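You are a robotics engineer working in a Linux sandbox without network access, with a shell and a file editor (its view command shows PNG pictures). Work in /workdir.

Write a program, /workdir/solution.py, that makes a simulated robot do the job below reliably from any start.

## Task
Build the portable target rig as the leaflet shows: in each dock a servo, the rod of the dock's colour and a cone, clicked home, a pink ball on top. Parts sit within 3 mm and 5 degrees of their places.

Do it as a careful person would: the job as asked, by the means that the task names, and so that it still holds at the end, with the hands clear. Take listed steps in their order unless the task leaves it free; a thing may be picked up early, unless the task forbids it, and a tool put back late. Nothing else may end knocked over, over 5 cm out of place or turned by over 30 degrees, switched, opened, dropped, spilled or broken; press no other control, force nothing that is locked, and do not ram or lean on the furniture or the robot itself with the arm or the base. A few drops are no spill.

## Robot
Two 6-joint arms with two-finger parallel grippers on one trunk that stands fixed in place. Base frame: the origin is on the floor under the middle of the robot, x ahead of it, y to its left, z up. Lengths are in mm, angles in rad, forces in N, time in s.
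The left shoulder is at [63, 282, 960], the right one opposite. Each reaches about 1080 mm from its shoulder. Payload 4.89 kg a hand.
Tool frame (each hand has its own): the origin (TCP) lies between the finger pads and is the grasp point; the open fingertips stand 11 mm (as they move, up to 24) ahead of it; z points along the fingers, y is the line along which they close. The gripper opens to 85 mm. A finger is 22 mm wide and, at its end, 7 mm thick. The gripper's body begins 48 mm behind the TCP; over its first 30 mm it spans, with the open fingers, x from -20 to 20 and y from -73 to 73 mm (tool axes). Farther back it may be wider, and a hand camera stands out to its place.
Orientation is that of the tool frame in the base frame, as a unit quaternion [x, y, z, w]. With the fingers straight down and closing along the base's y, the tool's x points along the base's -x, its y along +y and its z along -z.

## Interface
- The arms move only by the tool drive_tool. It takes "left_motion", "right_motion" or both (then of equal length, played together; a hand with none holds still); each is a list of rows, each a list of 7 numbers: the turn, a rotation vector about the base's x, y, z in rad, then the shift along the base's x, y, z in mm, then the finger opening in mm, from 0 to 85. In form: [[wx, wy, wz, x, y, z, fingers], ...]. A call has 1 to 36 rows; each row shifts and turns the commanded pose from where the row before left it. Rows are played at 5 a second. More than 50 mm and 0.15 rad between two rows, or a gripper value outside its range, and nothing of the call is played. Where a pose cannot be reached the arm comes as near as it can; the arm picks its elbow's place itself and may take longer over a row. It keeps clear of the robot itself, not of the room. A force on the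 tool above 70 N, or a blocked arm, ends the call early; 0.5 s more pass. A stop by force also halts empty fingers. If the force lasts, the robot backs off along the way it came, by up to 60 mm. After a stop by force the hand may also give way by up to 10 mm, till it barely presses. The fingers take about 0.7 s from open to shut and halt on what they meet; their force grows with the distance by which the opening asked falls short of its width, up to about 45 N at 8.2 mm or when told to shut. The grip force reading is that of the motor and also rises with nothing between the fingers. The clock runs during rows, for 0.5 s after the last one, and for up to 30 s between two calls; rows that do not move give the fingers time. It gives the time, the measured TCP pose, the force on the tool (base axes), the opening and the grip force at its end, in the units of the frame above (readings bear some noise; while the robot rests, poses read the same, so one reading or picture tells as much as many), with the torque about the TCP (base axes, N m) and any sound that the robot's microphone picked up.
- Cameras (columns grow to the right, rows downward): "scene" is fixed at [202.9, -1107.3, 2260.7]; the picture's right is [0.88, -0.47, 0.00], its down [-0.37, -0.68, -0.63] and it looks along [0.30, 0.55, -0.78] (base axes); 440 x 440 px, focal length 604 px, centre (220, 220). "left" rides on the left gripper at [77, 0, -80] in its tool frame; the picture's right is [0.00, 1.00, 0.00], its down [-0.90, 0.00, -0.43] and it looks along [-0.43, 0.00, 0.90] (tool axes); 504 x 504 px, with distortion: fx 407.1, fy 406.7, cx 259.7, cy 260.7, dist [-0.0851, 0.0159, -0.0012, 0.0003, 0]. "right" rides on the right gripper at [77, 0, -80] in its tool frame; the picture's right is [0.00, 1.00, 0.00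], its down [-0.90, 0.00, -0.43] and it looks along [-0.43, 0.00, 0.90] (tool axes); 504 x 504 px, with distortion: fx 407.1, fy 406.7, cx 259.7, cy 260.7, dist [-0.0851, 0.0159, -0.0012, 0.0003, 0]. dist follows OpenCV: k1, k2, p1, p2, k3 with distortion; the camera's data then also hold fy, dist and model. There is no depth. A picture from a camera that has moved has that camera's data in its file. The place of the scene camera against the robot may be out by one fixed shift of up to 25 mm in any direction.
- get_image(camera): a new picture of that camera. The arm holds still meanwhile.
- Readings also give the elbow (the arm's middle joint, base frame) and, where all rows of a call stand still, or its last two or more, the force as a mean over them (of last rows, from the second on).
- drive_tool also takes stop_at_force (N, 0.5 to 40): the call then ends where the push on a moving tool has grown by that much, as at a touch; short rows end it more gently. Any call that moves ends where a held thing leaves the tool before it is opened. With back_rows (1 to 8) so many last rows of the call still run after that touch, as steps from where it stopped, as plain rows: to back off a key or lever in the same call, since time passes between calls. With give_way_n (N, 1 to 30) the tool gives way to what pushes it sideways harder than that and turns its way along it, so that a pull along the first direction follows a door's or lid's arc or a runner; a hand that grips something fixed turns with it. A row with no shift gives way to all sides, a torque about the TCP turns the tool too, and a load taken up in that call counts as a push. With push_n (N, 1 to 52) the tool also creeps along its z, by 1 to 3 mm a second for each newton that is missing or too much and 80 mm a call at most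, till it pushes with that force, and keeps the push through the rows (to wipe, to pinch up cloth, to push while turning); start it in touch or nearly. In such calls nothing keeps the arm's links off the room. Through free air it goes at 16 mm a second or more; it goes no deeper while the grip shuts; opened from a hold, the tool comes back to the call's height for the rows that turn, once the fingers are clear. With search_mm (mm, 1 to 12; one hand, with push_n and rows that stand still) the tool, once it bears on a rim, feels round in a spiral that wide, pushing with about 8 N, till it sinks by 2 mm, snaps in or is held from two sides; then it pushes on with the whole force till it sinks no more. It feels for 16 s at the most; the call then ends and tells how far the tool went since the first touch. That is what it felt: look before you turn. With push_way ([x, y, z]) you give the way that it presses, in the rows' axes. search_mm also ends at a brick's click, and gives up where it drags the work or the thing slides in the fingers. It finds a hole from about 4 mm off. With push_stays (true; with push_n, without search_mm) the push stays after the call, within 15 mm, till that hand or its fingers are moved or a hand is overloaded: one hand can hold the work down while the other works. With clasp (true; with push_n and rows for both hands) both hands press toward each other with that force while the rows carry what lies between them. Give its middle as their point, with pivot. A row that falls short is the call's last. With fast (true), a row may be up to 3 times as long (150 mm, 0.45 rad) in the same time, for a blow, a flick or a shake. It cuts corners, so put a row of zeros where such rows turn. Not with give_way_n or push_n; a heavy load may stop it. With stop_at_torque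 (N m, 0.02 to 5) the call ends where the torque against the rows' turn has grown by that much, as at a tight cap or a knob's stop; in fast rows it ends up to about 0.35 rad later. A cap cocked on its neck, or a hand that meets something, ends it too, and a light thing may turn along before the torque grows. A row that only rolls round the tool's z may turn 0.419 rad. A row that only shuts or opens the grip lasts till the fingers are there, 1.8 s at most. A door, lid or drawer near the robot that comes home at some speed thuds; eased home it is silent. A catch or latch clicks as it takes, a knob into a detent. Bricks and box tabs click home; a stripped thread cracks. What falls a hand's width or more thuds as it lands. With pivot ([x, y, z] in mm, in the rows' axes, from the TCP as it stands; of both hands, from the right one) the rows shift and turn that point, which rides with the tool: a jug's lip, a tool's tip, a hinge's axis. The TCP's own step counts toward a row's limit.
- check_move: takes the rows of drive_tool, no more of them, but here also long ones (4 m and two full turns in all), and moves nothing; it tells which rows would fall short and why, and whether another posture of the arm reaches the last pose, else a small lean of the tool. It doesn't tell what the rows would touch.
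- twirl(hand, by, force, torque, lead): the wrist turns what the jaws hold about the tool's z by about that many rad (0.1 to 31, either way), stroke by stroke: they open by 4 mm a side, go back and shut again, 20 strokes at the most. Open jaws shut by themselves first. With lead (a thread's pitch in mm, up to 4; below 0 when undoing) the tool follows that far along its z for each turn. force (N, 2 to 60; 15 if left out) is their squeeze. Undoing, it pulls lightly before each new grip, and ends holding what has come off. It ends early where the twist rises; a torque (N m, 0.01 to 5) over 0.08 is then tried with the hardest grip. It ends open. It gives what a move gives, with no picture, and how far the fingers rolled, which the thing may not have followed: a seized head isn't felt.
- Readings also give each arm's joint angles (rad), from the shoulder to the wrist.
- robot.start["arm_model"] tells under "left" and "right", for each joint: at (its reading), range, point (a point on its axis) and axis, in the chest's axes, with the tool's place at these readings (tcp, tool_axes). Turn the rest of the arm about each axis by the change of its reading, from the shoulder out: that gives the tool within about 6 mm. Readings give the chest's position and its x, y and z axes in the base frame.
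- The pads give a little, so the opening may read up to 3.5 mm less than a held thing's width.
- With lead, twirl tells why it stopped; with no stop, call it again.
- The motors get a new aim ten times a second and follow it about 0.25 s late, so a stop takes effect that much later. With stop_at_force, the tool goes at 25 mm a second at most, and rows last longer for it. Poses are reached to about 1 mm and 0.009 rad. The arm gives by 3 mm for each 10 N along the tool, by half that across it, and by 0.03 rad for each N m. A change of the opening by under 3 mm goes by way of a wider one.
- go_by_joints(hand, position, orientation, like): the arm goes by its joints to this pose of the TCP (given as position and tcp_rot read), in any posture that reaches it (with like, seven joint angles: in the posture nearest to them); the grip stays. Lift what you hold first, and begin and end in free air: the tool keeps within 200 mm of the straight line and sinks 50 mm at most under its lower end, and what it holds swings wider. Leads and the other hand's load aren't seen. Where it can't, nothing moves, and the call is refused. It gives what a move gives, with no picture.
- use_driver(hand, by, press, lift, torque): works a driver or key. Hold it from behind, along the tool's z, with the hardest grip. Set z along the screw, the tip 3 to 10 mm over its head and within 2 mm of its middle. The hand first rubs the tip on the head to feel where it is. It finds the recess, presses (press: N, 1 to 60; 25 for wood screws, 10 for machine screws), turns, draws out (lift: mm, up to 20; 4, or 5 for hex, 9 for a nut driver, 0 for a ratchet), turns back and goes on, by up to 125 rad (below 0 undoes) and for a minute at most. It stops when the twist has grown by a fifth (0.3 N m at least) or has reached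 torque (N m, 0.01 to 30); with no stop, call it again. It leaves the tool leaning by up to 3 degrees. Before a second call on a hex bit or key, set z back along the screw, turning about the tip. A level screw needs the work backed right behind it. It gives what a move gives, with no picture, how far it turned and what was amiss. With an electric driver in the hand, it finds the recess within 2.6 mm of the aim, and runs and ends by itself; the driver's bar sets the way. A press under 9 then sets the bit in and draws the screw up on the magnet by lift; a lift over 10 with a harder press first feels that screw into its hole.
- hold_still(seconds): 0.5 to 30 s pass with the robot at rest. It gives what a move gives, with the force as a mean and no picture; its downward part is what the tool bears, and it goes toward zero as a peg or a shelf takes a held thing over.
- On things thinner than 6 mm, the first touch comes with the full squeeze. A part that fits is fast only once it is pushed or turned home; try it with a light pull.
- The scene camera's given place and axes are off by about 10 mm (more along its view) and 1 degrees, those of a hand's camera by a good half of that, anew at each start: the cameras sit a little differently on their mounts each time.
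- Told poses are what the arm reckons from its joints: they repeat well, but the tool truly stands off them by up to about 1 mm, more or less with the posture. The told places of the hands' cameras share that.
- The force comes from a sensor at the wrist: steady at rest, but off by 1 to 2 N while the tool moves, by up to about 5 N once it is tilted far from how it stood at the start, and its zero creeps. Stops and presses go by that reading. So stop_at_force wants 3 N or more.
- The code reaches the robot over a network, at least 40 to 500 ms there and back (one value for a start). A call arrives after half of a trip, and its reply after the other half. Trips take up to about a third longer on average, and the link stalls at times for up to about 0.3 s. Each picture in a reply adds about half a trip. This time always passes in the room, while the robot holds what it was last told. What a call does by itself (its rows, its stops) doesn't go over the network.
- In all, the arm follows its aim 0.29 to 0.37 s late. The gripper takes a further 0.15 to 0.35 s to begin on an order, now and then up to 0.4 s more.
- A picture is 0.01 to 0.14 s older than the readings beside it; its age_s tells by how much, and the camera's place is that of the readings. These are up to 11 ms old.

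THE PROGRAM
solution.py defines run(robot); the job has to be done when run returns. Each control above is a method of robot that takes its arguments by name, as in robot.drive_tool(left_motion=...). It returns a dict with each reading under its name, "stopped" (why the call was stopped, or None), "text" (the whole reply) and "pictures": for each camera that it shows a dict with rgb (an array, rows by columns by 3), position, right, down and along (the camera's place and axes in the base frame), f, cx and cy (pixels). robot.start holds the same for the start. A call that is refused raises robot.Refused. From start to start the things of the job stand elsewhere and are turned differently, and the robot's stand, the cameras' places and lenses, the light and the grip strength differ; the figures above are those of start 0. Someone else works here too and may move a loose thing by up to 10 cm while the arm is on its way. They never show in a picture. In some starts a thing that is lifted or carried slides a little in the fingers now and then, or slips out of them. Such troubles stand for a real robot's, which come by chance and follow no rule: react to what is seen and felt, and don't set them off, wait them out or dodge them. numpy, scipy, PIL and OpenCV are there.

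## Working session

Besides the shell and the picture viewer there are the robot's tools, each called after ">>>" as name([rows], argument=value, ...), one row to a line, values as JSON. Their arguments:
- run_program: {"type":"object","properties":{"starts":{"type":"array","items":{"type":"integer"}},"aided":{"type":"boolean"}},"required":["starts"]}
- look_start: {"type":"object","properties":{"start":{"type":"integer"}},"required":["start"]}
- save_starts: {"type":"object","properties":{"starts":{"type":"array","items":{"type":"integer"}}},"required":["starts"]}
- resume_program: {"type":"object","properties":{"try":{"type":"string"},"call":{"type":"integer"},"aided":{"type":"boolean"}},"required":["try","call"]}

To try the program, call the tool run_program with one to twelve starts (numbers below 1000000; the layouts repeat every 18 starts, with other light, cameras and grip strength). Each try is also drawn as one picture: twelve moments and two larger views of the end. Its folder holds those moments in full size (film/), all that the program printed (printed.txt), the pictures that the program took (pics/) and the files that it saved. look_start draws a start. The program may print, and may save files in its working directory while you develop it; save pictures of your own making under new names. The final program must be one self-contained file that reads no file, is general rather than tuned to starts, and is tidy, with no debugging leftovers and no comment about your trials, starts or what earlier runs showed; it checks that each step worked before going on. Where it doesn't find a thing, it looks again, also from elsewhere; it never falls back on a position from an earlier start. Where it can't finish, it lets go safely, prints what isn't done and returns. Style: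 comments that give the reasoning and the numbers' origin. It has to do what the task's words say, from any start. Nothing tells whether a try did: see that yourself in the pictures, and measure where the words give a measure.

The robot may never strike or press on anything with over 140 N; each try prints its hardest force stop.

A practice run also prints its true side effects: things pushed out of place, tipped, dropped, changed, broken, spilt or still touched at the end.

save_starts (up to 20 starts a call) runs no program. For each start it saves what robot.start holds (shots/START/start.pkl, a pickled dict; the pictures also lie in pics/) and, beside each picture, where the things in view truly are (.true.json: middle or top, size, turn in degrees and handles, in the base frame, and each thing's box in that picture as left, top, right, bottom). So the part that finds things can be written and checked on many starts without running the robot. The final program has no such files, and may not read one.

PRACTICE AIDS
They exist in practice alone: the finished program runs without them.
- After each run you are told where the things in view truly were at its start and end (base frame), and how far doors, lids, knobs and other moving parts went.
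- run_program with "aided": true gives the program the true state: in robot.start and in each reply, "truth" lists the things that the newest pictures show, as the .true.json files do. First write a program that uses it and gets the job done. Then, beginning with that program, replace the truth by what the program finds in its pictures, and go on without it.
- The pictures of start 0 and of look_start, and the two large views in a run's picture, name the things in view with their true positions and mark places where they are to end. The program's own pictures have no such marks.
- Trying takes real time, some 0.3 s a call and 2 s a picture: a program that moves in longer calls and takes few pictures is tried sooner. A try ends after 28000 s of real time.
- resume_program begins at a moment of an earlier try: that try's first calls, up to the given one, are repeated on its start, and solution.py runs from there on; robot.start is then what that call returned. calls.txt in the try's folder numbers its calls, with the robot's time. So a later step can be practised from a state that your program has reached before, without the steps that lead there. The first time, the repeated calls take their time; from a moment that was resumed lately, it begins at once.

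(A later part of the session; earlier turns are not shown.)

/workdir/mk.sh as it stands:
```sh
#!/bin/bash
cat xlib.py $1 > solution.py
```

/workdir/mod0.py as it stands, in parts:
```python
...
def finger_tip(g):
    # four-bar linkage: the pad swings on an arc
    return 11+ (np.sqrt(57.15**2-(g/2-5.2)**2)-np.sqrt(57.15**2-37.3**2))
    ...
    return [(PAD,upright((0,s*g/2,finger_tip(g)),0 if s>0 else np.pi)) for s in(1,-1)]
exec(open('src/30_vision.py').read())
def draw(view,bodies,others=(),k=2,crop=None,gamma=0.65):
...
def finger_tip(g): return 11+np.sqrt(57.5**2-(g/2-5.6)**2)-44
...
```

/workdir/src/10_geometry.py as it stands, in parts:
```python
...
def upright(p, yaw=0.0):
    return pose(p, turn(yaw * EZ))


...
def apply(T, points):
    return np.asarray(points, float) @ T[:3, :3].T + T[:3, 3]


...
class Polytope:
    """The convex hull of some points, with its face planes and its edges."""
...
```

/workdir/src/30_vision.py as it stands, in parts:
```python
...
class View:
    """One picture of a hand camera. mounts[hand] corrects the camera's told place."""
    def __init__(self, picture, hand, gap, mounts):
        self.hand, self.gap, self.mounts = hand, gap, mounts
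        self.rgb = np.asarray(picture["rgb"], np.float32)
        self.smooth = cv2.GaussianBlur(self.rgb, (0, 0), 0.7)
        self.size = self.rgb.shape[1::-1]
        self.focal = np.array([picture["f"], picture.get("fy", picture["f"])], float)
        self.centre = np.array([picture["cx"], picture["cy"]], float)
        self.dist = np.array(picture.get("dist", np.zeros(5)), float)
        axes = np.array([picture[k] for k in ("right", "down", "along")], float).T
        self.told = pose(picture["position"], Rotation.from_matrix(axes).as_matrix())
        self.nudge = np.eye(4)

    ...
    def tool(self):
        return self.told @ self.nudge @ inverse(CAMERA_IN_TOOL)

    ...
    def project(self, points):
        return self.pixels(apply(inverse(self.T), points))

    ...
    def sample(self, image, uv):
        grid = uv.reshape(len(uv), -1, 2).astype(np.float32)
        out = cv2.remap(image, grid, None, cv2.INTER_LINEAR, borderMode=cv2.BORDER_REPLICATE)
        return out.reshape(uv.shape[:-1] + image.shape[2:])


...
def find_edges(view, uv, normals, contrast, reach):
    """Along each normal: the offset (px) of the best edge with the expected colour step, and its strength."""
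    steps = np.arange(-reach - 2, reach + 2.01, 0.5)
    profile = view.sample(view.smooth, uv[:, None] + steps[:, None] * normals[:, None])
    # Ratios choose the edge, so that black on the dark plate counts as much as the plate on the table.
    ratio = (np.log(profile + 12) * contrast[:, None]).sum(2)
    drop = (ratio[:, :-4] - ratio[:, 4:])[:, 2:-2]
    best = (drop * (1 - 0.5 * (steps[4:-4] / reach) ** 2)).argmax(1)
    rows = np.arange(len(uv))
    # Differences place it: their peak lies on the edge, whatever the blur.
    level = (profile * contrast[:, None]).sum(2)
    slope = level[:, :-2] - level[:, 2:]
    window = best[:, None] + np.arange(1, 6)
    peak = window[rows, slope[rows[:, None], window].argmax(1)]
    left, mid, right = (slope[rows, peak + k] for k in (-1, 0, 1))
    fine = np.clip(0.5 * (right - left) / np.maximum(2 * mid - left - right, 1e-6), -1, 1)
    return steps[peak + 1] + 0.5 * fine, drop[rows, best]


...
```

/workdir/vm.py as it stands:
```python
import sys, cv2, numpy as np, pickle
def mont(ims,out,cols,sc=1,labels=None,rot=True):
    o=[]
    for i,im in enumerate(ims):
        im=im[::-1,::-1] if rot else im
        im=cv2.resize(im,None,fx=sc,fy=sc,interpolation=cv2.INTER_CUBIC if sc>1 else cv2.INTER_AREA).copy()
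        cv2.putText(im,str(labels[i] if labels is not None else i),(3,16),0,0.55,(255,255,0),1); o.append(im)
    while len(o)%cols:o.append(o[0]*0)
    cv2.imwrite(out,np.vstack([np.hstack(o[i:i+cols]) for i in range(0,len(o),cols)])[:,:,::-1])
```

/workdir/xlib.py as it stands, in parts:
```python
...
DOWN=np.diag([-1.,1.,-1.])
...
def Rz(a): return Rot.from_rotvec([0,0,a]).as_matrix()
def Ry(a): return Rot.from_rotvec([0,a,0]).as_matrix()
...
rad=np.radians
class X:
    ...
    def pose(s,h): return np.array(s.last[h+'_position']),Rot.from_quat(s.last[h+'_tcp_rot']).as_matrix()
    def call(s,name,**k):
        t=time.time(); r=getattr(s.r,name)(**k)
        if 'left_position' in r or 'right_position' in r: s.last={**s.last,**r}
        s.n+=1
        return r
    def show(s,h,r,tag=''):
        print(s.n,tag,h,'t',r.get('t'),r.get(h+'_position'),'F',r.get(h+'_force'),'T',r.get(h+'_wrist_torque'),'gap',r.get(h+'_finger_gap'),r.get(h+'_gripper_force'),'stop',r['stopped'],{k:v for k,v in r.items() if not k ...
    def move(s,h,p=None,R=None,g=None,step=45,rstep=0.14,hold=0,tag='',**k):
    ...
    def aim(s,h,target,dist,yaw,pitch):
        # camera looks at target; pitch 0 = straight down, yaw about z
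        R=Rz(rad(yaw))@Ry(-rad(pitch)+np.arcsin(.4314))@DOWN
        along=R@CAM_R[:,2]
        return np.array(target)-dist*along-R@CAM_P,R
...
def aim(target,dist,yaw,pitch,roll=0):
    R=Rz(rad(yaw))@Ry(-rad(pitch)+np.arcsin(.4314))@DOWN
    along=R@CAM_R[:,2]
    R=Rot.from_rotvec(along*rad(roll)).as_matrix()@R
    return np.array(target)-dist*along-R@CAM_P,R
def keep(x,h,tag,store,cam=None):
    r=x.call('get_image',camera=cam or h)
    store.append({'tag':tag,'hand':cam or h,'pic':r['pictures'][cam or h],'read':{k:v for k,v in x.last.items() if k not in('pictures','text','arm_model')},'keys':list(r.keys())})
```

View /workdir/v/a.png

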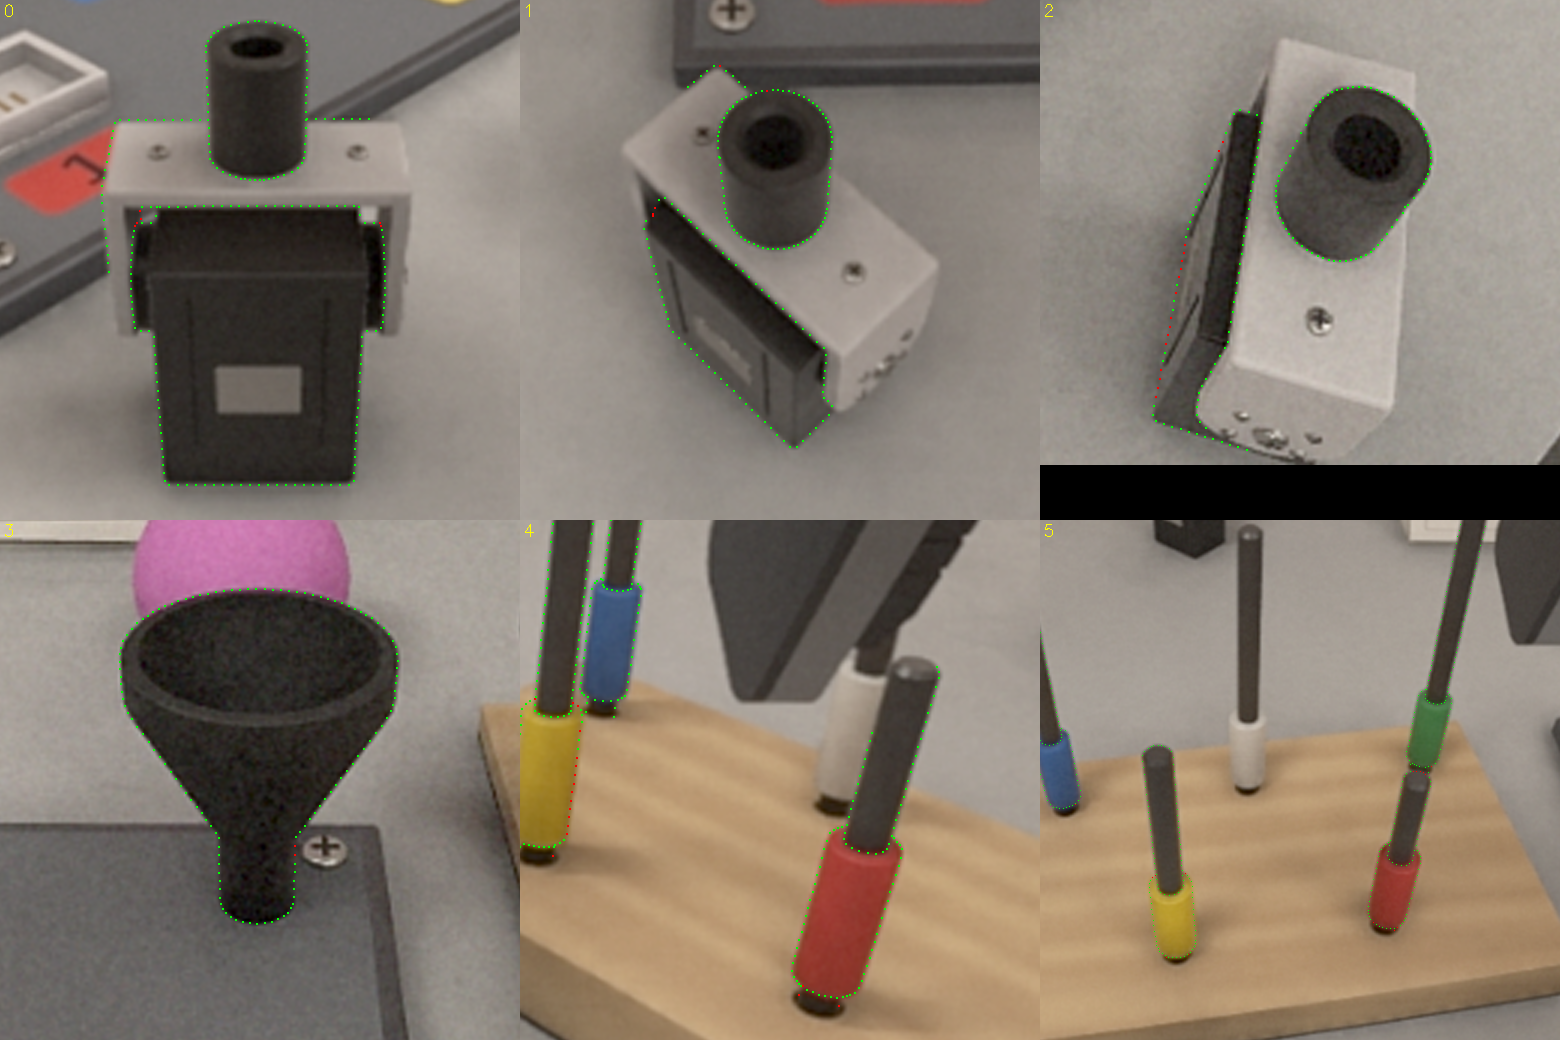

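```bash
cd /workdir && export OMP_NUM_THREADS=1 OPENBLAS_NUM_THREADS=1 && python3 - <<'E'
s=open('src/30_vision.py').read()
s=s.replace("""        self.smooth = cv2.GaussianBlur(self.rgb, (0, 0), 0.7)
""","""        # Lens blur mixes light, not picture values: edges lie true only with the gamma of 2.2 undone.
        self.light = cv2.GaussianBlur((self.rgb / 255) ** 2.2, (0, 0), 0.7)
""")
s=s.replace("profile = view.sample(view.smooth,","profile = view.sample(view.light,")
s=s.replace("ratio = (np.log(profile + 12) *","ratio = (np.log(profile ** (1 / 2.2) + 0.05) *")
open('src/30_vision.py','w').write(s)
E
python3 ba0.py | tail -6; python3 me.py
cat > mf.py <<'E'
from mod0 import *
import mod0,pickle
from vm import mont
mounts,TP,nud,fs=pickle.load(open('cal0.pkl','rb'))
S=pickle.load(open('runs/004_start0/views.pkl','rb'))
def pad(d):
    w,t,c,L=d['w'],d['t'],d['c'],d['L']
    pts=[(s*x,y,z) for s in(-1,1) for x,z in((w-c,0),(w,-c),(w,-L)) for y in (d['in'],t)]
    return [Polytope(np.array(pts)+[0,0,d['tip']],'finger')]
d=dict(w=11,t=7,c=1.5,L=37.5,tip=0); d['in']=0
ims=[]
for i in (18,20,22,3,12,16):
    s=S[i]; h=s['hand']; g=s['read'][h+'_finger_gap']; v=View(s['pic'],h,g,mounts); v.focal*=fs[h]
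    k=4; im=cv2.resize((255*(v.rgb/255)**.5).astype(np.uint8),None,fx=k,fy=k,interpolation=cv2.INTER_CUBIC)
    for sg in(1,-1):
        T=v.tool@upright((0,sg*g/2,finger_tip(g)),0 if sg>0 else np.pi); P=pad(d)[0]
        for a,b in zip(P.edge_from,P.edge_to):
            uv=(v.project(apply(T,np.linspace(a,b,25)))+.5)*k-.5
            for q in uv.round().astype(int): cv2.circle(im,tuple(map(int,q)),1,(0,255,0),-1)
    ims.append(im[290*k:])
mont(ims[:4],'v/a.png',1,0.55,rot=False)
E
python3 mf.py
```

```text
17 [0.93 0.25]
{'L': 94.31, 'W': 199.37, 'H': 10.0, 'x1': -35.0, 'x2': 45.0, 'p': 75.0, 'la': 9.86, 'lb': 19.44, 'lk': 3.32, 'lo': 33.94, 'ox': 16.78, 'oy': 20.81, 'ix': 14.08, 'iy': 18.04, 'top': 20.37}
[825.5  -19.45 740.01] 0.02160050015346667 {'left': np.float64(0.9957747335108957), 'right': np.float64(0.9955744860958569)} [0.13 0.13]
left [ 0.23 -0.24  0.7 ] [-0.69  3.46 -3.42] +- [0.04 0.04 0.05] [0.2  0.19 0.42]
right [ 0.47 -0.08 -0.27] [ 1.35  0.2  -9.05] +- [0.04 0.04 0.05] [0.2  0.19 0.41]
nudge rms [0.55 0.57 0.31 0.16 0.21 0.18]
quality 0.96 rms 0.23 {'bx': '17.31(0.04)', 'by': '13.40(0.03)', 'bz': '49.53(0.28)', 'X': '23.88(0.10)', 'Y': '10.37(0.03)', 't': '2.80(0.12)', 'top': '63.32(0.12)', 'tt': '2.63(0.13)', 'sr': '7.75(0.02)', 'H': '83.42(0.11)', 'az': '38.22(0.17)', 'hr': '9.77(0.13)'}
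   [657.79  21.58 740.  ] -57.23
   [673.32 158.58 740.  ] -136.42
   [712.4  320.34 740.  ] 146.96
quality 0.94 rms 0.18 {'sr': '7.72(0.07)', 'z1': '17.50(0.24)', 'R': '24.43(0.05)', 'z2': '49.74(0.23)', 'H': '57.53(0.15)'}
   [ 893.29 -191.86  750.  ] 0.0
   [ 912.57 -267.28  750.  ] -1.07
quality 0.94 rms 0.22 {'r': '3.94(0.03)', 'R': '6.47(0.05)', 'z1': '26.60(0.39)', 'z2': '56.34(0.35)', 'dl': '-0.03(0.30)'}
   [801.44 276.4  742.  ] 1.49
   [855.8  390.29 742.  ] 1.53
   [791.39 345.52 742.  ] 0.68
   [875.67 251.84 742.  ] 1.33
```

View /workdir/v/a.png

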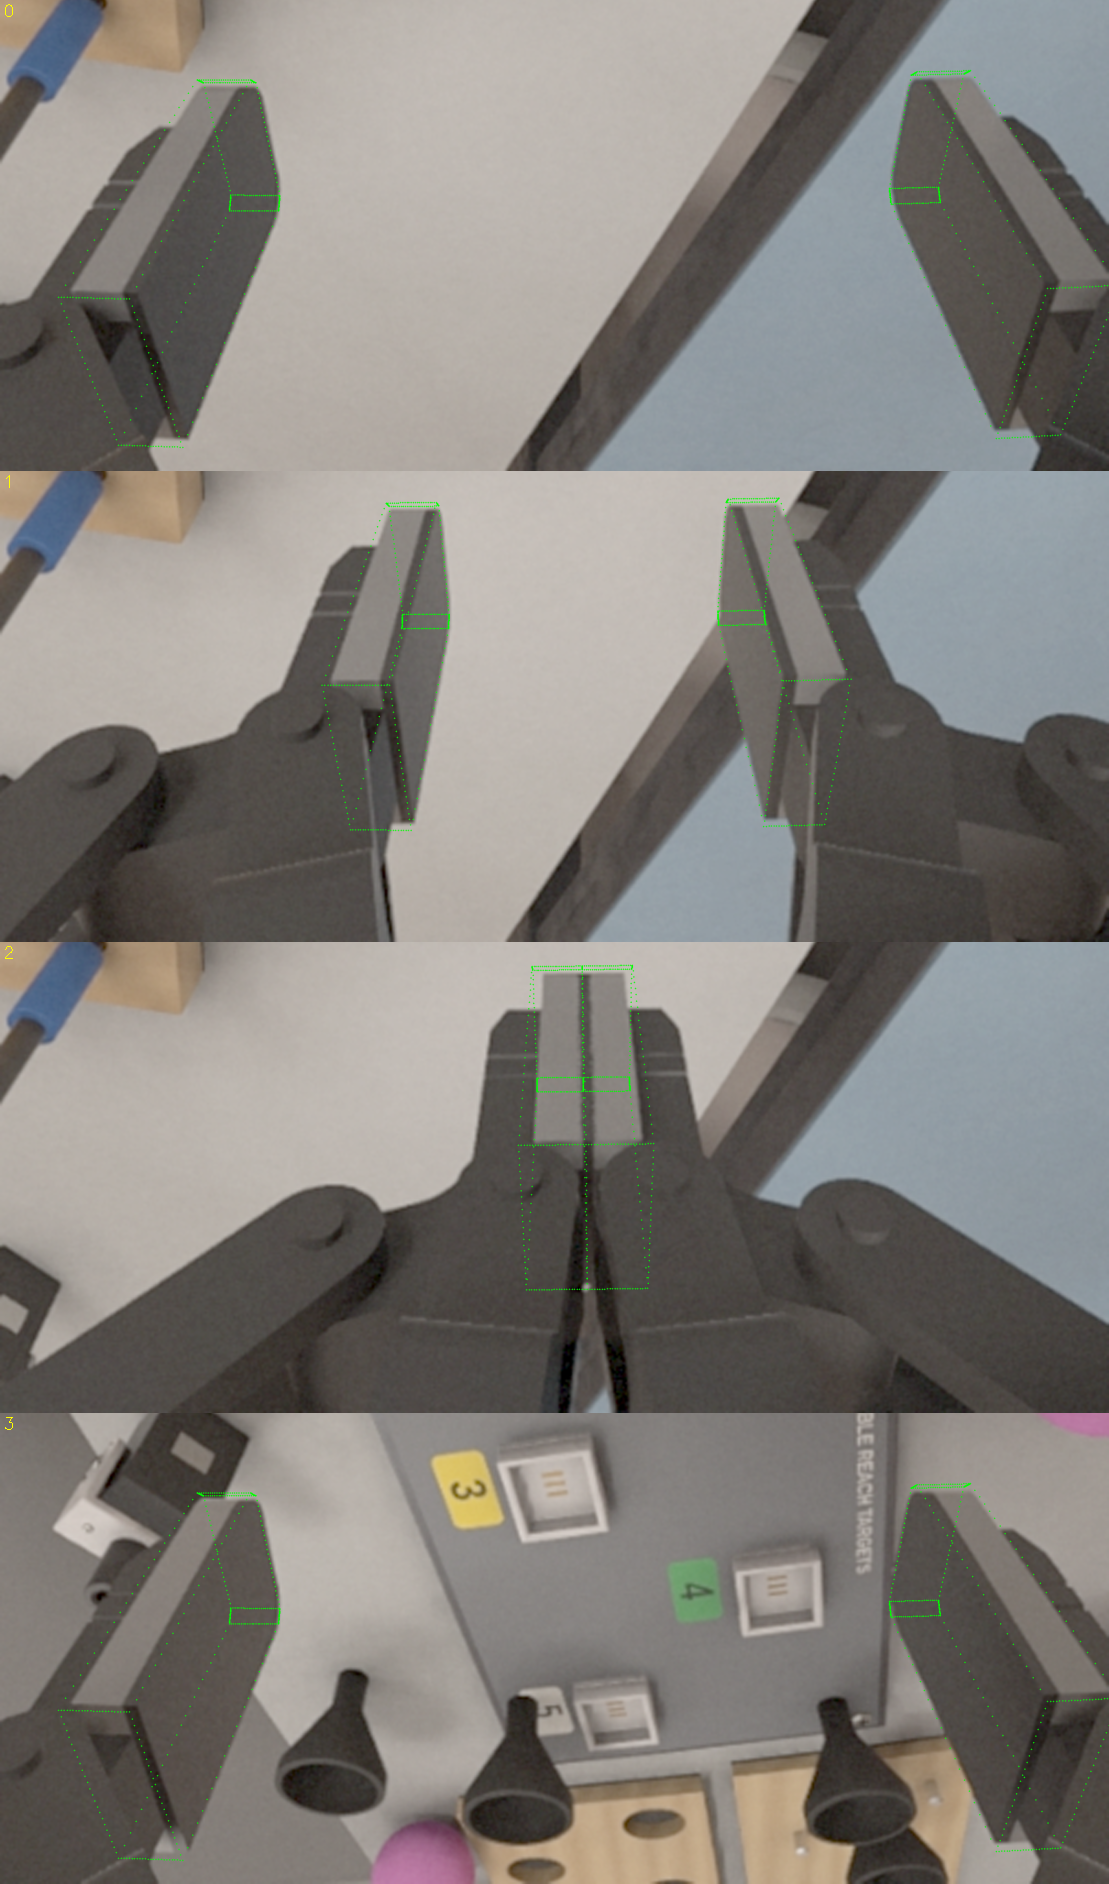

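```bash
cd /workdir && python3 - <<'E'
s=open('xlib.py').read()
s=s.replace("""if not k.startswith(('left_','right_','chest')) and k not in""","""if not k.startswith(('left_','right_','chest')) and 'allow a turn' not in k and k not in""")
open('xlib.py','w').write(s)
E
cat > e3.py <<'E'
def grasp_R(close_deg,tilt):
    # closing axis at azimuth close_deg, tool leaning so that it points toward azimuth close_deg-90
    return Rz(rad(close_deg-90))@Ry(-rad(tilt))@DOWN
def fine(x,h,p,R,**k):
    x.move(h,p,R,hold=1,**k)
def push(x,h,n,rows=8,tag='push',**k):
    r=x.call('drive_tool',**{h+'_motion':[[0]*6+[x.g[h]]]*rows},push_n=n,push_way=[0,0,-1],**k); x.show(h,r,tag); return r
def run(robot):
    x=X(robot); S=[]; h='left'
    x.move('right',[480,-420,1080],DOWN)
    # A: straight, exact, thin grip
    R=grasp_R(-136+90+180,0)
    x.move(h,[673,158,900],R,g=55); fine(x,h,[673,158,787],R); x.move(h,g=0,tag='shut'); keep(x,h,'A0',S)
    x.move(h,[673,158,860]); R=grasp_R(180,0)
    x.move(h,[790,130,860],R); fine(x,h,[790,130,815],R); keep(x,h,'A1',S)
    for i in range(8):
        p,_=x.pose(h); x.move(h,[790,130,810-2.5*i],R,hold=2,tag='down')
        if abs(x.last['left_force'][2])>30: break
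    push(x,h,35); keep(x,h,'A2',S)
    p,_=x.pose(h); x.move(h,p+[0,0,4],stop_at_force=8,hold=2,tag='pull')
    x.move(h,g=55,tag='open'); p,_=x.pose(h); x.move(h,p+[0,0,110])
    # B: wide grip, 2.5 mm off, search
    R=grasp_R(-57+180,0)
    x.move(h,[657,21,900],R,g=75); fine(x,h,[657,21,790],R); x.move(h,g=0,tag='shut')
    x.move(h,[657,21,860]); R=grasp_R(90,0)
    x.move(h,[792,-18.5,860],R); fine(x,h,[792,-18.5,816],R); keep(x,h,'B1',S)
    x.move(h,[792,-18.5,798],R,stop_at_force=6,tag='touch')
    push(x,h,35,4,search_mm=5); keep(x,h,'B2',S)
    push(x,h,35)
    x.move(h,g=75,tag='open'); p,_=x.pose(h); x.move(h,p+[0,0,130])
    # red rod, straight, on the sleeve
    R=DOWN
    x.move(h,[801,276,980],R,g=30); fine(x,h,[801,276,797],R); x.move(h,g=0,tag='shut')
    x.move(h,[801,276,830],step=10,tag='lift');x.move(h,[801,276,950]); x.move(h,[790,130,950]); fine(x,h,[790,130,896],R); keep(x,h,'R1',S)
    for i in range(14):
        x.move(h,[790,130,889-2*i],R,hold=2,tag='down')
        if abs(x.last['left_force'][2])>30: break
    push(x,h,35); keep(x,h,'R2',S)
    x.move(h,g=30,tag='open'); p,_=x.pose(h); x.move(h,p+[0,0,110])
    # yellow rod, tilted 35, on the shaft, 2 mm off
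    R=grasp_R(60,35)
    x.move(h,[791,345,1000],R,g=30); x.move(h,[791-60*np.cos(rad(30)),345+30,900]); fine(x,h,[791,345,822],R); x.move(h,g=0,tag='shut')
    x.move(h,[791,345,860],step=10,tag='lift');x.move(h,[791,345,1030]); x.move(h,[791.5,-18.5,1030]); fine(x,h,[791.5,-18.5,922],R); keep(x,h,'Y1',S)
    x.move(h,[791.5,-18.5,900],R,stop_at_force=6,tag='touch')
    push(x,h,35,4,search_mm=5); keep(x,h,'Y2',S)
    push(x,h,35)
    x.move(h,g=30,tag='open'); p,_=x.pose(h); x.move(h,p-100*R[:,2]); x.move(h,[600,350,1060],DOWN,g=85)
    # cone by the rim onto the yellow rod
    h='right'; R=grasp_R(105,25)
    x.move(h,[850,-205,950],R,g=70); fine(x,h,[893,-193,802],R); x.move(h,g=0,tag='shut'); keep(x,h,'C0',S)
    x.move(h,[893,-193,900]); x.move(h,[840,-150,1020]); x.move(h,[790,-20,1020]); fine(x,h,[790,-20,985],R); keep(x,h,'C1',S)
    x.move(h,[790,-20,955],R,stop_at_force=6,tag='touch')
    push(x,h,35,4,search_mm=5); keep(x,h,'C2',S)
    push(x,h,35)
    x.move(h,g=70,tag='open'); p,_=x.pose(h); x.move(h,p+[-20,-20,70])
    # ball
    R=DOWN
    x.move(h,[661,-289,1000],R,g=85); fine(x,h,[661,-289,775],R)
    for g in (58,55,52,48): x.move(h,g=g,hold=2,tag='shut')
    x.move(h,[661,-289,1040]); R=grasp_R(110,20); x.move(h,[790,-20,1040],R); keep(x,h,'K1',S)
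    x.move(h,[790,-20,970],R,stop_at_force=4,tag='touch')
    x.move(h,g=80,hold=2,tag='open'); p,_=x.pose(h); x.move(h,p+[-20,-20,70]); keep(x,h,'K2',S)
    p,R=aim([790,50,900],380,30,70); x.move(h,[620,-100,1050]); x.move(h,p,R); keep(x,h,'end',S)
    pickle.dump(S,open('views.pkl','wb'))
E
./mk.sh e3.py
```

```text
(no output)
```

>>> run_program(starts=[0])

```text
start 0: the program ran to its end; ended at 187 s after 107 calls; force stops 0; side effects: none; picture: runs/005_start0/film.png
truly, at the start (base frame, mm): target ball middle [1002.0, -189.0, 769.0], turned -57.0 degrees; target ball middle [979.0, 19.0, 769.0], turned 96.0 degrees; target ball middle [717.0, -556.0, 769.0], turned -177.0 degrees; target ball middle [661.0, -289.0, 769.0], turned -20.0 degrees; target ball middle [642.0, -398.0, 769.0], turned -156.0 degrees; target servo middle [1092.0, 350.0, 782.0], turned -132.0 degrees; red grip rod middle [801.0, 276.0, 787.0], turned -82.0 degrees; ball cone middle [893.0, -193.0, 779.0], turned -9.0 degrees; target servo middle [657.0, 21.0, 782.0], turned -57.0 degrees; blue grip rod middle [855.0, 390.0, 827.0], turned -82.0 degrees; ball cone middle [912.0, -268.0, 779.0], turned 81.0 degrees; target servo middle [673.0, 158.0, 782.0], turned -136.0 degrees; yellow grip rod middle [791.0, 345.0, 797.0], turned -82.0 degrees; ball cone middle [1049.0, -338.0, 769.0], turned 43.0 degrees; target servo middle [712.0, 320.0, 782.0], turned 147.0 degrees; green grip rod middle [875.0, 252.0, 817.0], turned -82.0 degrees
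truly, at the end (base frame, mm): target ball middle [1002.0, -189.0, 769.0], turned -57.0 degrees; target ball middle [979.0, 19.0, 769.0], turned 96.0 degrees; target ball middle [717.0, -556.0, 769.0], turned -177.0 degrees; target ball middle [790.0, -20.0, 988.0], turned -3.0 degrees; target ball middle [642.0, -398.0, 769.0], turned -156.0 degrees; target servo middle [1092.0, 350.0, 782.0], turned -132.0 degrees; red grip rod middle [790.0, 130.0, 862.0], turned -82.0 degrees; ball cone middle [790.0, -20.0, 939.0], turned -9.0 degrees; target servo middle [790.0, -20.0, 795.0], turned -90.0 degrees; blue grip rod middle [855.0, 390.0, 827.0], turned -82.0 degrees; ball cone middle [912.0, -268.0, 779.0], turned 81.0 degrees; target servo middle [790.0, 130.0, 795.0], turned -90.0 degrees; yellow grip rod middle [790.0, -20.0, 872.0], turned -82.0 degrees; ball cone middle [1049.0, -338.0, 769.0], turned 43.0 degrees; target servo middle [712.0, 320.0, 782.0], turned 147.0 degrees; green grip rod middle [876.0, 252.0, 817.0], turned -81.0 degrees
 push right t 153.5 [792.9, -16.3, 961.8] F [-7.2, -10.1, 7.4] T [-0.71, -0.26, 0.43] gap 47.7 43.0 stop None {'the right tool went since the first touch': [2.6, 4.3, -0.5]}
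89 push right t 156.1 [793.4, -14.9, 955.2] F [-5.4, -8.0, 29.3] T [-0.14, -0.35, 0.35] gap 48.1 44.2 stop None {}
90 open right t 158.9 [792.8, -16.0, 955.4] F [-2.0, 1.0, 0.2] T [-0.14, -0.25, -0.11] gap 70.3 0.1 stop None {}
91  right t 160.1 [773.3, -32.4, 1006.9] F [-2.2, -0.1, 0.2] T [0.01, -0.27, -0.05] gap 70.3 0.0 stop None {}
92  right t 162.3 [660.8, -289.7, 1000.0] F [-0.6, 0.2, -0.9] T [-0.05, -0.05, 0.01] gap 85.1 0.1 stop None {}
93  right t 164.5 [661.0, -288.0, 774.7] F [-1.4, -0.6, -0.4] T [0.07, -0.2, 0.03] gap 85.1 0.1 stop None {}
94 shut right t 166.5 [661.0, -288.1, 774.6] F [-0.9, -0.3, -0.5] T [0.03, -0.11, 0.03] gap 58.5 0.0 stop None {}
95 shut right t 168.7 [660.9, -288.1, 774.6] F [-1.1, -0.4, -0.5] T [0.05, -0.16, 0.03] gap 55.1 0.9 stop stopped in row 3 (right hand): the held thing left the tool; the commanded pose is now the measured one {'stopped in row 3 (right hand)': 'the held thing left the tool; the commanded pose is now the measured one'}
96 shut right t 170.3 [660.9, -288.1, 774.5] F [-1.1, -0.1, -0.3] T [-0.01, -0.16, 0.03] gap 52.5 0.6 stop None {}
97 shut right t 172.1 [660.9, -288.1, 774.5] F [-1.6, -0.3, -0.6] T [0.03, -0.23, 0.03] gap 48.8 1.6 stop None {}
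98  right t 174.0 [660.8, -288.7, 1039.9] F [-1.2, -0.4, -0.8] T [0.05, -0.16, 0.0] gap 48.8 1.6 stop None {}
99  right t 176.4 [789.9, -19.5, 1039.8] F [-2.1, 0.2, -0.8] T [-0.02, -0.32, -0.05] gap 48.8 0.8 stop None {}
101 touch right t 179.8 [790.3, -20.1, 987.5] F [-1.5, 0.3, -0.2] T [-0.04, -0.21, -0.05] gap 48.8 1.3 stop stopped in row 2 (right hand): the force on the tool changed by as much as was asked; the commanded pose now lies on the row's line, as far along as the tool got {'stopped in row 2 (right hand)': "the force on the tool changed by as much as was asked; the commanded pose now lies on the row's line, as far along as the tool got"}
102 open right t 182.2 [790.3, -20.0, 987.6] F [-1.8, 0.4, 0.1] T [-0.05, -0.23, -0.07] gap 80.3 0.1 stop None {}
103  right t 183.4 [770.5, -39.7, 1057.4] F [-2.2, 0.2, -0.4] T [0.0, -0.31, -0.06] gap 80.3 0.0 stop None {}
105  right t 185.1 [620.3, -101.1, 1049.5] F [-2.1, 0.8, 0.2] T [-0.1, -0.26, -0.07] gap 80.3 0.0 stop None {}
106  right t 186.7 [576.3, -72.8, 1027.5] F [-4.0, 0.9, 0.5] T [-0.08, -0.35, -0.31] gap 80.3 0.0 stop None {}
```

```bash
cd /workdir; grep -vE "^[0-9]+  (left|right)" runs/005_start0/printed.txt | sed -E 's/stop stopped in row[^{]*/stop /; s/the commanded pose[^}]*//' | cut -c1-260 | head -62; python3 - <<'E'
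from vm import *
S=pickle.load(open('runs/005_start0/views.pkl','rb'))
mont([(255*(s['pic']['rgb']/255.)**.7).astype(np.uint8) for s in S],'v/a.png',5,0.63,[s['tag'] for s in S])
E
```

```text
4 shut left t 6.9 [673.0, 158.2, 786.2] F [-0.2, -0.5, -0.3] T [0.08, -0.02, 0.0] gap 26.6 45.0 stop None {}
10 down left t 13.2 [790.0, 129.7, 810.3] F [0.1, -0.2, -0.9] T [0.03, 0.01, 0.01] gap 26.6 44.8 stop None {}
11 down left t 14.6 [790.3, 130.8, 806.8] F [0.1, -0.1, -0.5] T [0.02, 0.01, 0.02] gap 26.6 44.3 stop None {}
12 down left t 16.0 [790.1, 129.8, 805.7] F [0.5, -0.2, -0.8] T [0.03, 0.06, 0.0] gap 26.6 44.6 stop None {}
13 down left t 17.4 [789.8, 129.8, 802.6] F [0.2, -0.3, -0.7] T [0.06, 0.03, 0.0] gap 26.6 45.0 stop None {}
14 down left t 18.7 [789.9, 129.8, 800.4] F [0.3, -0.3, 1.9] T [0.05, 0.02, 0.0] gap 26.6 45.3 stop None {}
15 down left t 20.1 [789.9, 130.3, 799.5] F [-0.3, 1.1, 4.9] T [-0.03, -0.03, 0.0] gap 26.6 44.8 stop None {'heard': 'snap'}
16 down left t 21.5 [789.9, 130.3, 799.5] F [-3.0, 1.4, 14.2] T [-0.02, 0.07, 0.0] gap 26.6 45.1 stop None {}
17 down left t 22.9 [790.1, 130.3, 799.4] F [-11.4, 4.7, 27.8] T [0.1, 0.03, -0.01] gap 26.6 44.7 stop None {}
18 push left t 25.3 [790.1, 130.3, 799.4] F [-14.5, 5.2, 34.1] T [0.15, 0.04, -0.02] gap 26.6 44.8 stop None {}
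20 pull left t 26.6 [790.0, 130.3, 799.4] F [-1.0, 0.3, 2.5] T [0.0, -0.05, 0.0] gap 26.6 45.0 stop {'stopped in row 3 (left hand)': "the force on the tool changed by as much as was asked; }
21 open left t 28.2 [790.8, 129.7, 798.3] F [0.2, 0.1, -0.5] T [-0.01, 0.03, 0.01] gap 54.8 0.2 stop None {}
25 shut left t 36.0 [657.2, 21.3, 790.2] F [0.4, 0.2, -0.5] T [-0.05, 0.05, 0.0] gap 48.1 43.8 stop None {}
30 touch left t 41.6 [792.3, -18.1, 810.8] F [-0.7, -0.2, 0.3] T [-0.01, 0.12, 0.01] gap 48.1 44.5 stop {'stopped in row 1 (left hand)': "the force on the tool changed by as much as was asked; }
31 push left t 46.7 [790.4, -19.9, 803.3] F [-3.5, 1.8, 3.8] T [-0.01, 0.06, -0.01] gap 48.1 44.2 stop {'the left tool went since the first touch': [-1.9, -1.9, -7.4], 'heard': 'snap', 'stopped in row 4 (left hand)': 'it sank and bears again, or is held from t
33 push left t 49.2 [790.4, -19.9, 803.3] F [-12.0, 6.4, 34.0] T [0.1, 0.38, -0.03] gap 48.1 44.4 stop None {}
34 open left t 51.5 [790.3, -19.9, 803.3] F [0.6, 0.0, 0.1] T [0.0, 0.08, 0.0] gap 74.7 0.1 stop None {}
38 shut left t 58.7 [800.7, 276.0, 797.5] F [0.2, 0.4, -0.2] T [-0.05, 0.01, -0.01] gap 12.9 45.0 stop None {}
39 lift left t 60.3 [801.7, 276.2, 829.8] F [0.0, 0.1, -0.2] T [-0.02, 0.0, -0.02] gap 12.9 44.9 stop None {}
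44 down left t 66.2 [790.1, 129.8, 888.8] F [0.1, 0.3, 0.0] T [-0.05, 0.01, 0.01] gap 12.9 44.9 stop None {}
45 down left t 67.6 [790.0, 129.7, 887.4] F [0.4, 0.1, -0.3] T [-0.02, 0.05, 0.0] gap 12.9 44.7 stop None {}
46 down left t 69.0 [790.2, 129.9, 885.2] F [0.2, -0.2, -0.3] T [-0.02, 0.02, 0.0] gap 12.9 44.5 stop None {}
47 down left t 70.4 [790.3, 130.0, 883.2] F [-0.1, 0.2, -0.3] T [-0.05, 0.01, -0.01] gap 12.9 45.5 stop None {}
48 down left t 71.8 [789.4, 130.4, 881.2] F [1.1, -0.7, 0.2] T [-0.08, -0.01, 0.0] gap 12.9 44.6 stop None {}
49 down left t 73.2 [790.4, 130.1, 878.6] F [0.2, 0.3, -0.3] T [-0.06, 0.01, 0.0] gap 12.9 44.9 stop None {}
50 down left t 74.5 [790.1, 130.1, 876.9] F [-0.1, 0.2, -0.4] T [-0.06, 0.05, 0.0] gap 12.9 44.8 stop None {}
51 down left t 75.9 [790.1, 129.9, 874.9] F [-0.5, -0.5, -0.2] T [0.03, -0.03, -0.01] gap 12.9 44.7 stop None {}
52 down left t 77.3 [790.2, 129.9, 873.8] F [-0.1, 0.0, 2.5] T [0.0, -0.04, -0.01] gap 12.9 44.5 stop None {}
53 down left t 78.7 [790.2, 130.2, 872.7] F [-0.7, 0.7, 5.8] T [-0.03, 0.05, -0.01] gap 12.9 44.7 stop None {'heard': 'snap'}
54 down left t 80.1 [790.0, 130.3, 872.7] F [-0.5, -0.2, 11.1] T [-0.02, -0.03, 0.0] gap 12.9 44.8 stop None {}
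55 down left t 81.5 [790.1, 130.0, 872.7] F [-3.4, 3.1, 23.3] T [0.1, 0.17, -0.02] gap 12.9 44.7 stop None {}
56 down left t 82.9 [789.9, 130.0, 872.6] F [-3.9, 3.1, 34.7] T [0.08, 0.2, -0.06] gap 12.9 44.5 stop None {}
57 push left t 85.2 [789.9, 130.0, 872.5] F [-4.1, 3.3, 34.6] T [0.06, 0.21, -0.07] gap 12.9 44.7 stop None {}
59 open left t 87.6 [789.8, 130.1, 872.5] F [0.0, 0.4, 0.0] T [-0.05, -0.02, 0.0] gap 30.3 0.0 stop None {}
64 shut left t 95.6 [791.5, 344.6, 822.0] F [0.7, -1.0, -0.4] T [0.08, -0.16, 0.07] gap 7.8 44.8 stop None {}
65 lift left t 97.2 [791.1, 345.4, 859.9] F [-0.1, -1.1, -1.5] T [0.08, -0.11, 0.07] gap 7.8 44.4 stop None {}
70 touch left t 106.4 [791.3, -19.3, 915.4] F [0.1, -1.4, -1.0] T [0.05, -0.08, 0.06] gap 7.8 44.9 stop {'stopped in row 1 (left hand)': "the force on the tool changed by as much as was asked; }
71 push left t 110.2 [791.8, -20.2, 897.2] F [-0.1, -1.8, 2.2] T [0.1, -0.04, 0.05] gap 7.8 44.8 stop {'the left tool went since the first touch': [0.2, -0.8, -0.8], 'heard': 'snap', 'stopped in row 4 (left hand)': 'it sank and bears again, or is held from two
73 push left t 112.8 [791.5, -20.1, 897.1] F [-2.6, -0.4, 34.8] T [0.27, 0.39, 0.06] gap 7.8 45.0 stop None {}
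74 open left t 115.2 [792.0, -20.5, 897.2] F [-0.4, -1.2, -1.2] T [0.09, -0.13, 0.09] gap 30.0 0.0 stop None {}
79 shut right t 127.9 [893.5, -192.3, 802.3] F [-2.1, 0.6, 0.4] T [-0.09, -0.27, -0.07] gap 48.1 44.8 stop None {}
86 touch right t 136.1 [790.3, -20.7, 962.3] F [-1.6, 0.5, 1.5] T [-0.17, -0.3, -0.06] gap 48.1 44.8 stop {'heard': 'snap', 'stopped in row 1 (right hand)': "the force on the tool changed by as much as was asked; }
87 push right t 153.5 [792.9, -16.3, 961.8] F [-7.2, -10.1, 7.4] T [-0.71, -0.26, 0.43] gap 47.7 43.0 stop None {'the right tool went since the first touch': [2.6, 4.3, -0.5]}
89 push right t 156.1 [793.4, -14.9, 955.2] F [-5.4, -8.0, 29.3] T [-0.14, -0.35, 0.35] gap 48.1 44.2 stop None {}
90 open right t 158.9 [792.8, -16.0, 955.4] F [-2.0, 1.0, 0.2] T [-0.14, -0.25, -0.11] gap 70.3 0.1 stop None {}
94 shut right t 166.5 [661.0, -288.1, 774.6] F [-0.9, -0.3, -0.5] T [0.03, -0.11, 0.03] gap 58.5 0.0 stop None {}
95 shut right t 168.7 [660.9, -288.1, 774.6] F [-1.1, -0.4, -0.5] T [0.05, -0.16, 0.03] gap 55.1 0.9 stop {'stopped in row 3 (right hand)': 'the held thing left the tool; }
96 shut right t 170.3 [660.9, -288.1, 774.5] F [-1.1, -0.1, -0.3] T [-0.01, -0.16, 0.03] gap 52.5 0.6 stop None {}
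97 shut right t 172.1 [660.9, -288.1, 774.5] F [-1.6, -0.3, -0.6] T [0.03, -0.23, 0.03] gap 48.8 1.6 stop None {}
101 touch right t 179.8 [790.3, -20.1, 987.5] F [-1.5, 0.3, -0.2] T [-0.04, -0.21, -0.05] gap 48.8 1.3 stop {'stopped in row 2 (right hand)': "the force on the tool changed by as much as was asked; }
102 open right t 182.2 [790.3, -20.0, 987.6] F [-1.8, 0.4, 0.1] T [-0.05, -0.23, -0.07] gap 80.3 0.1 stop None {}
```

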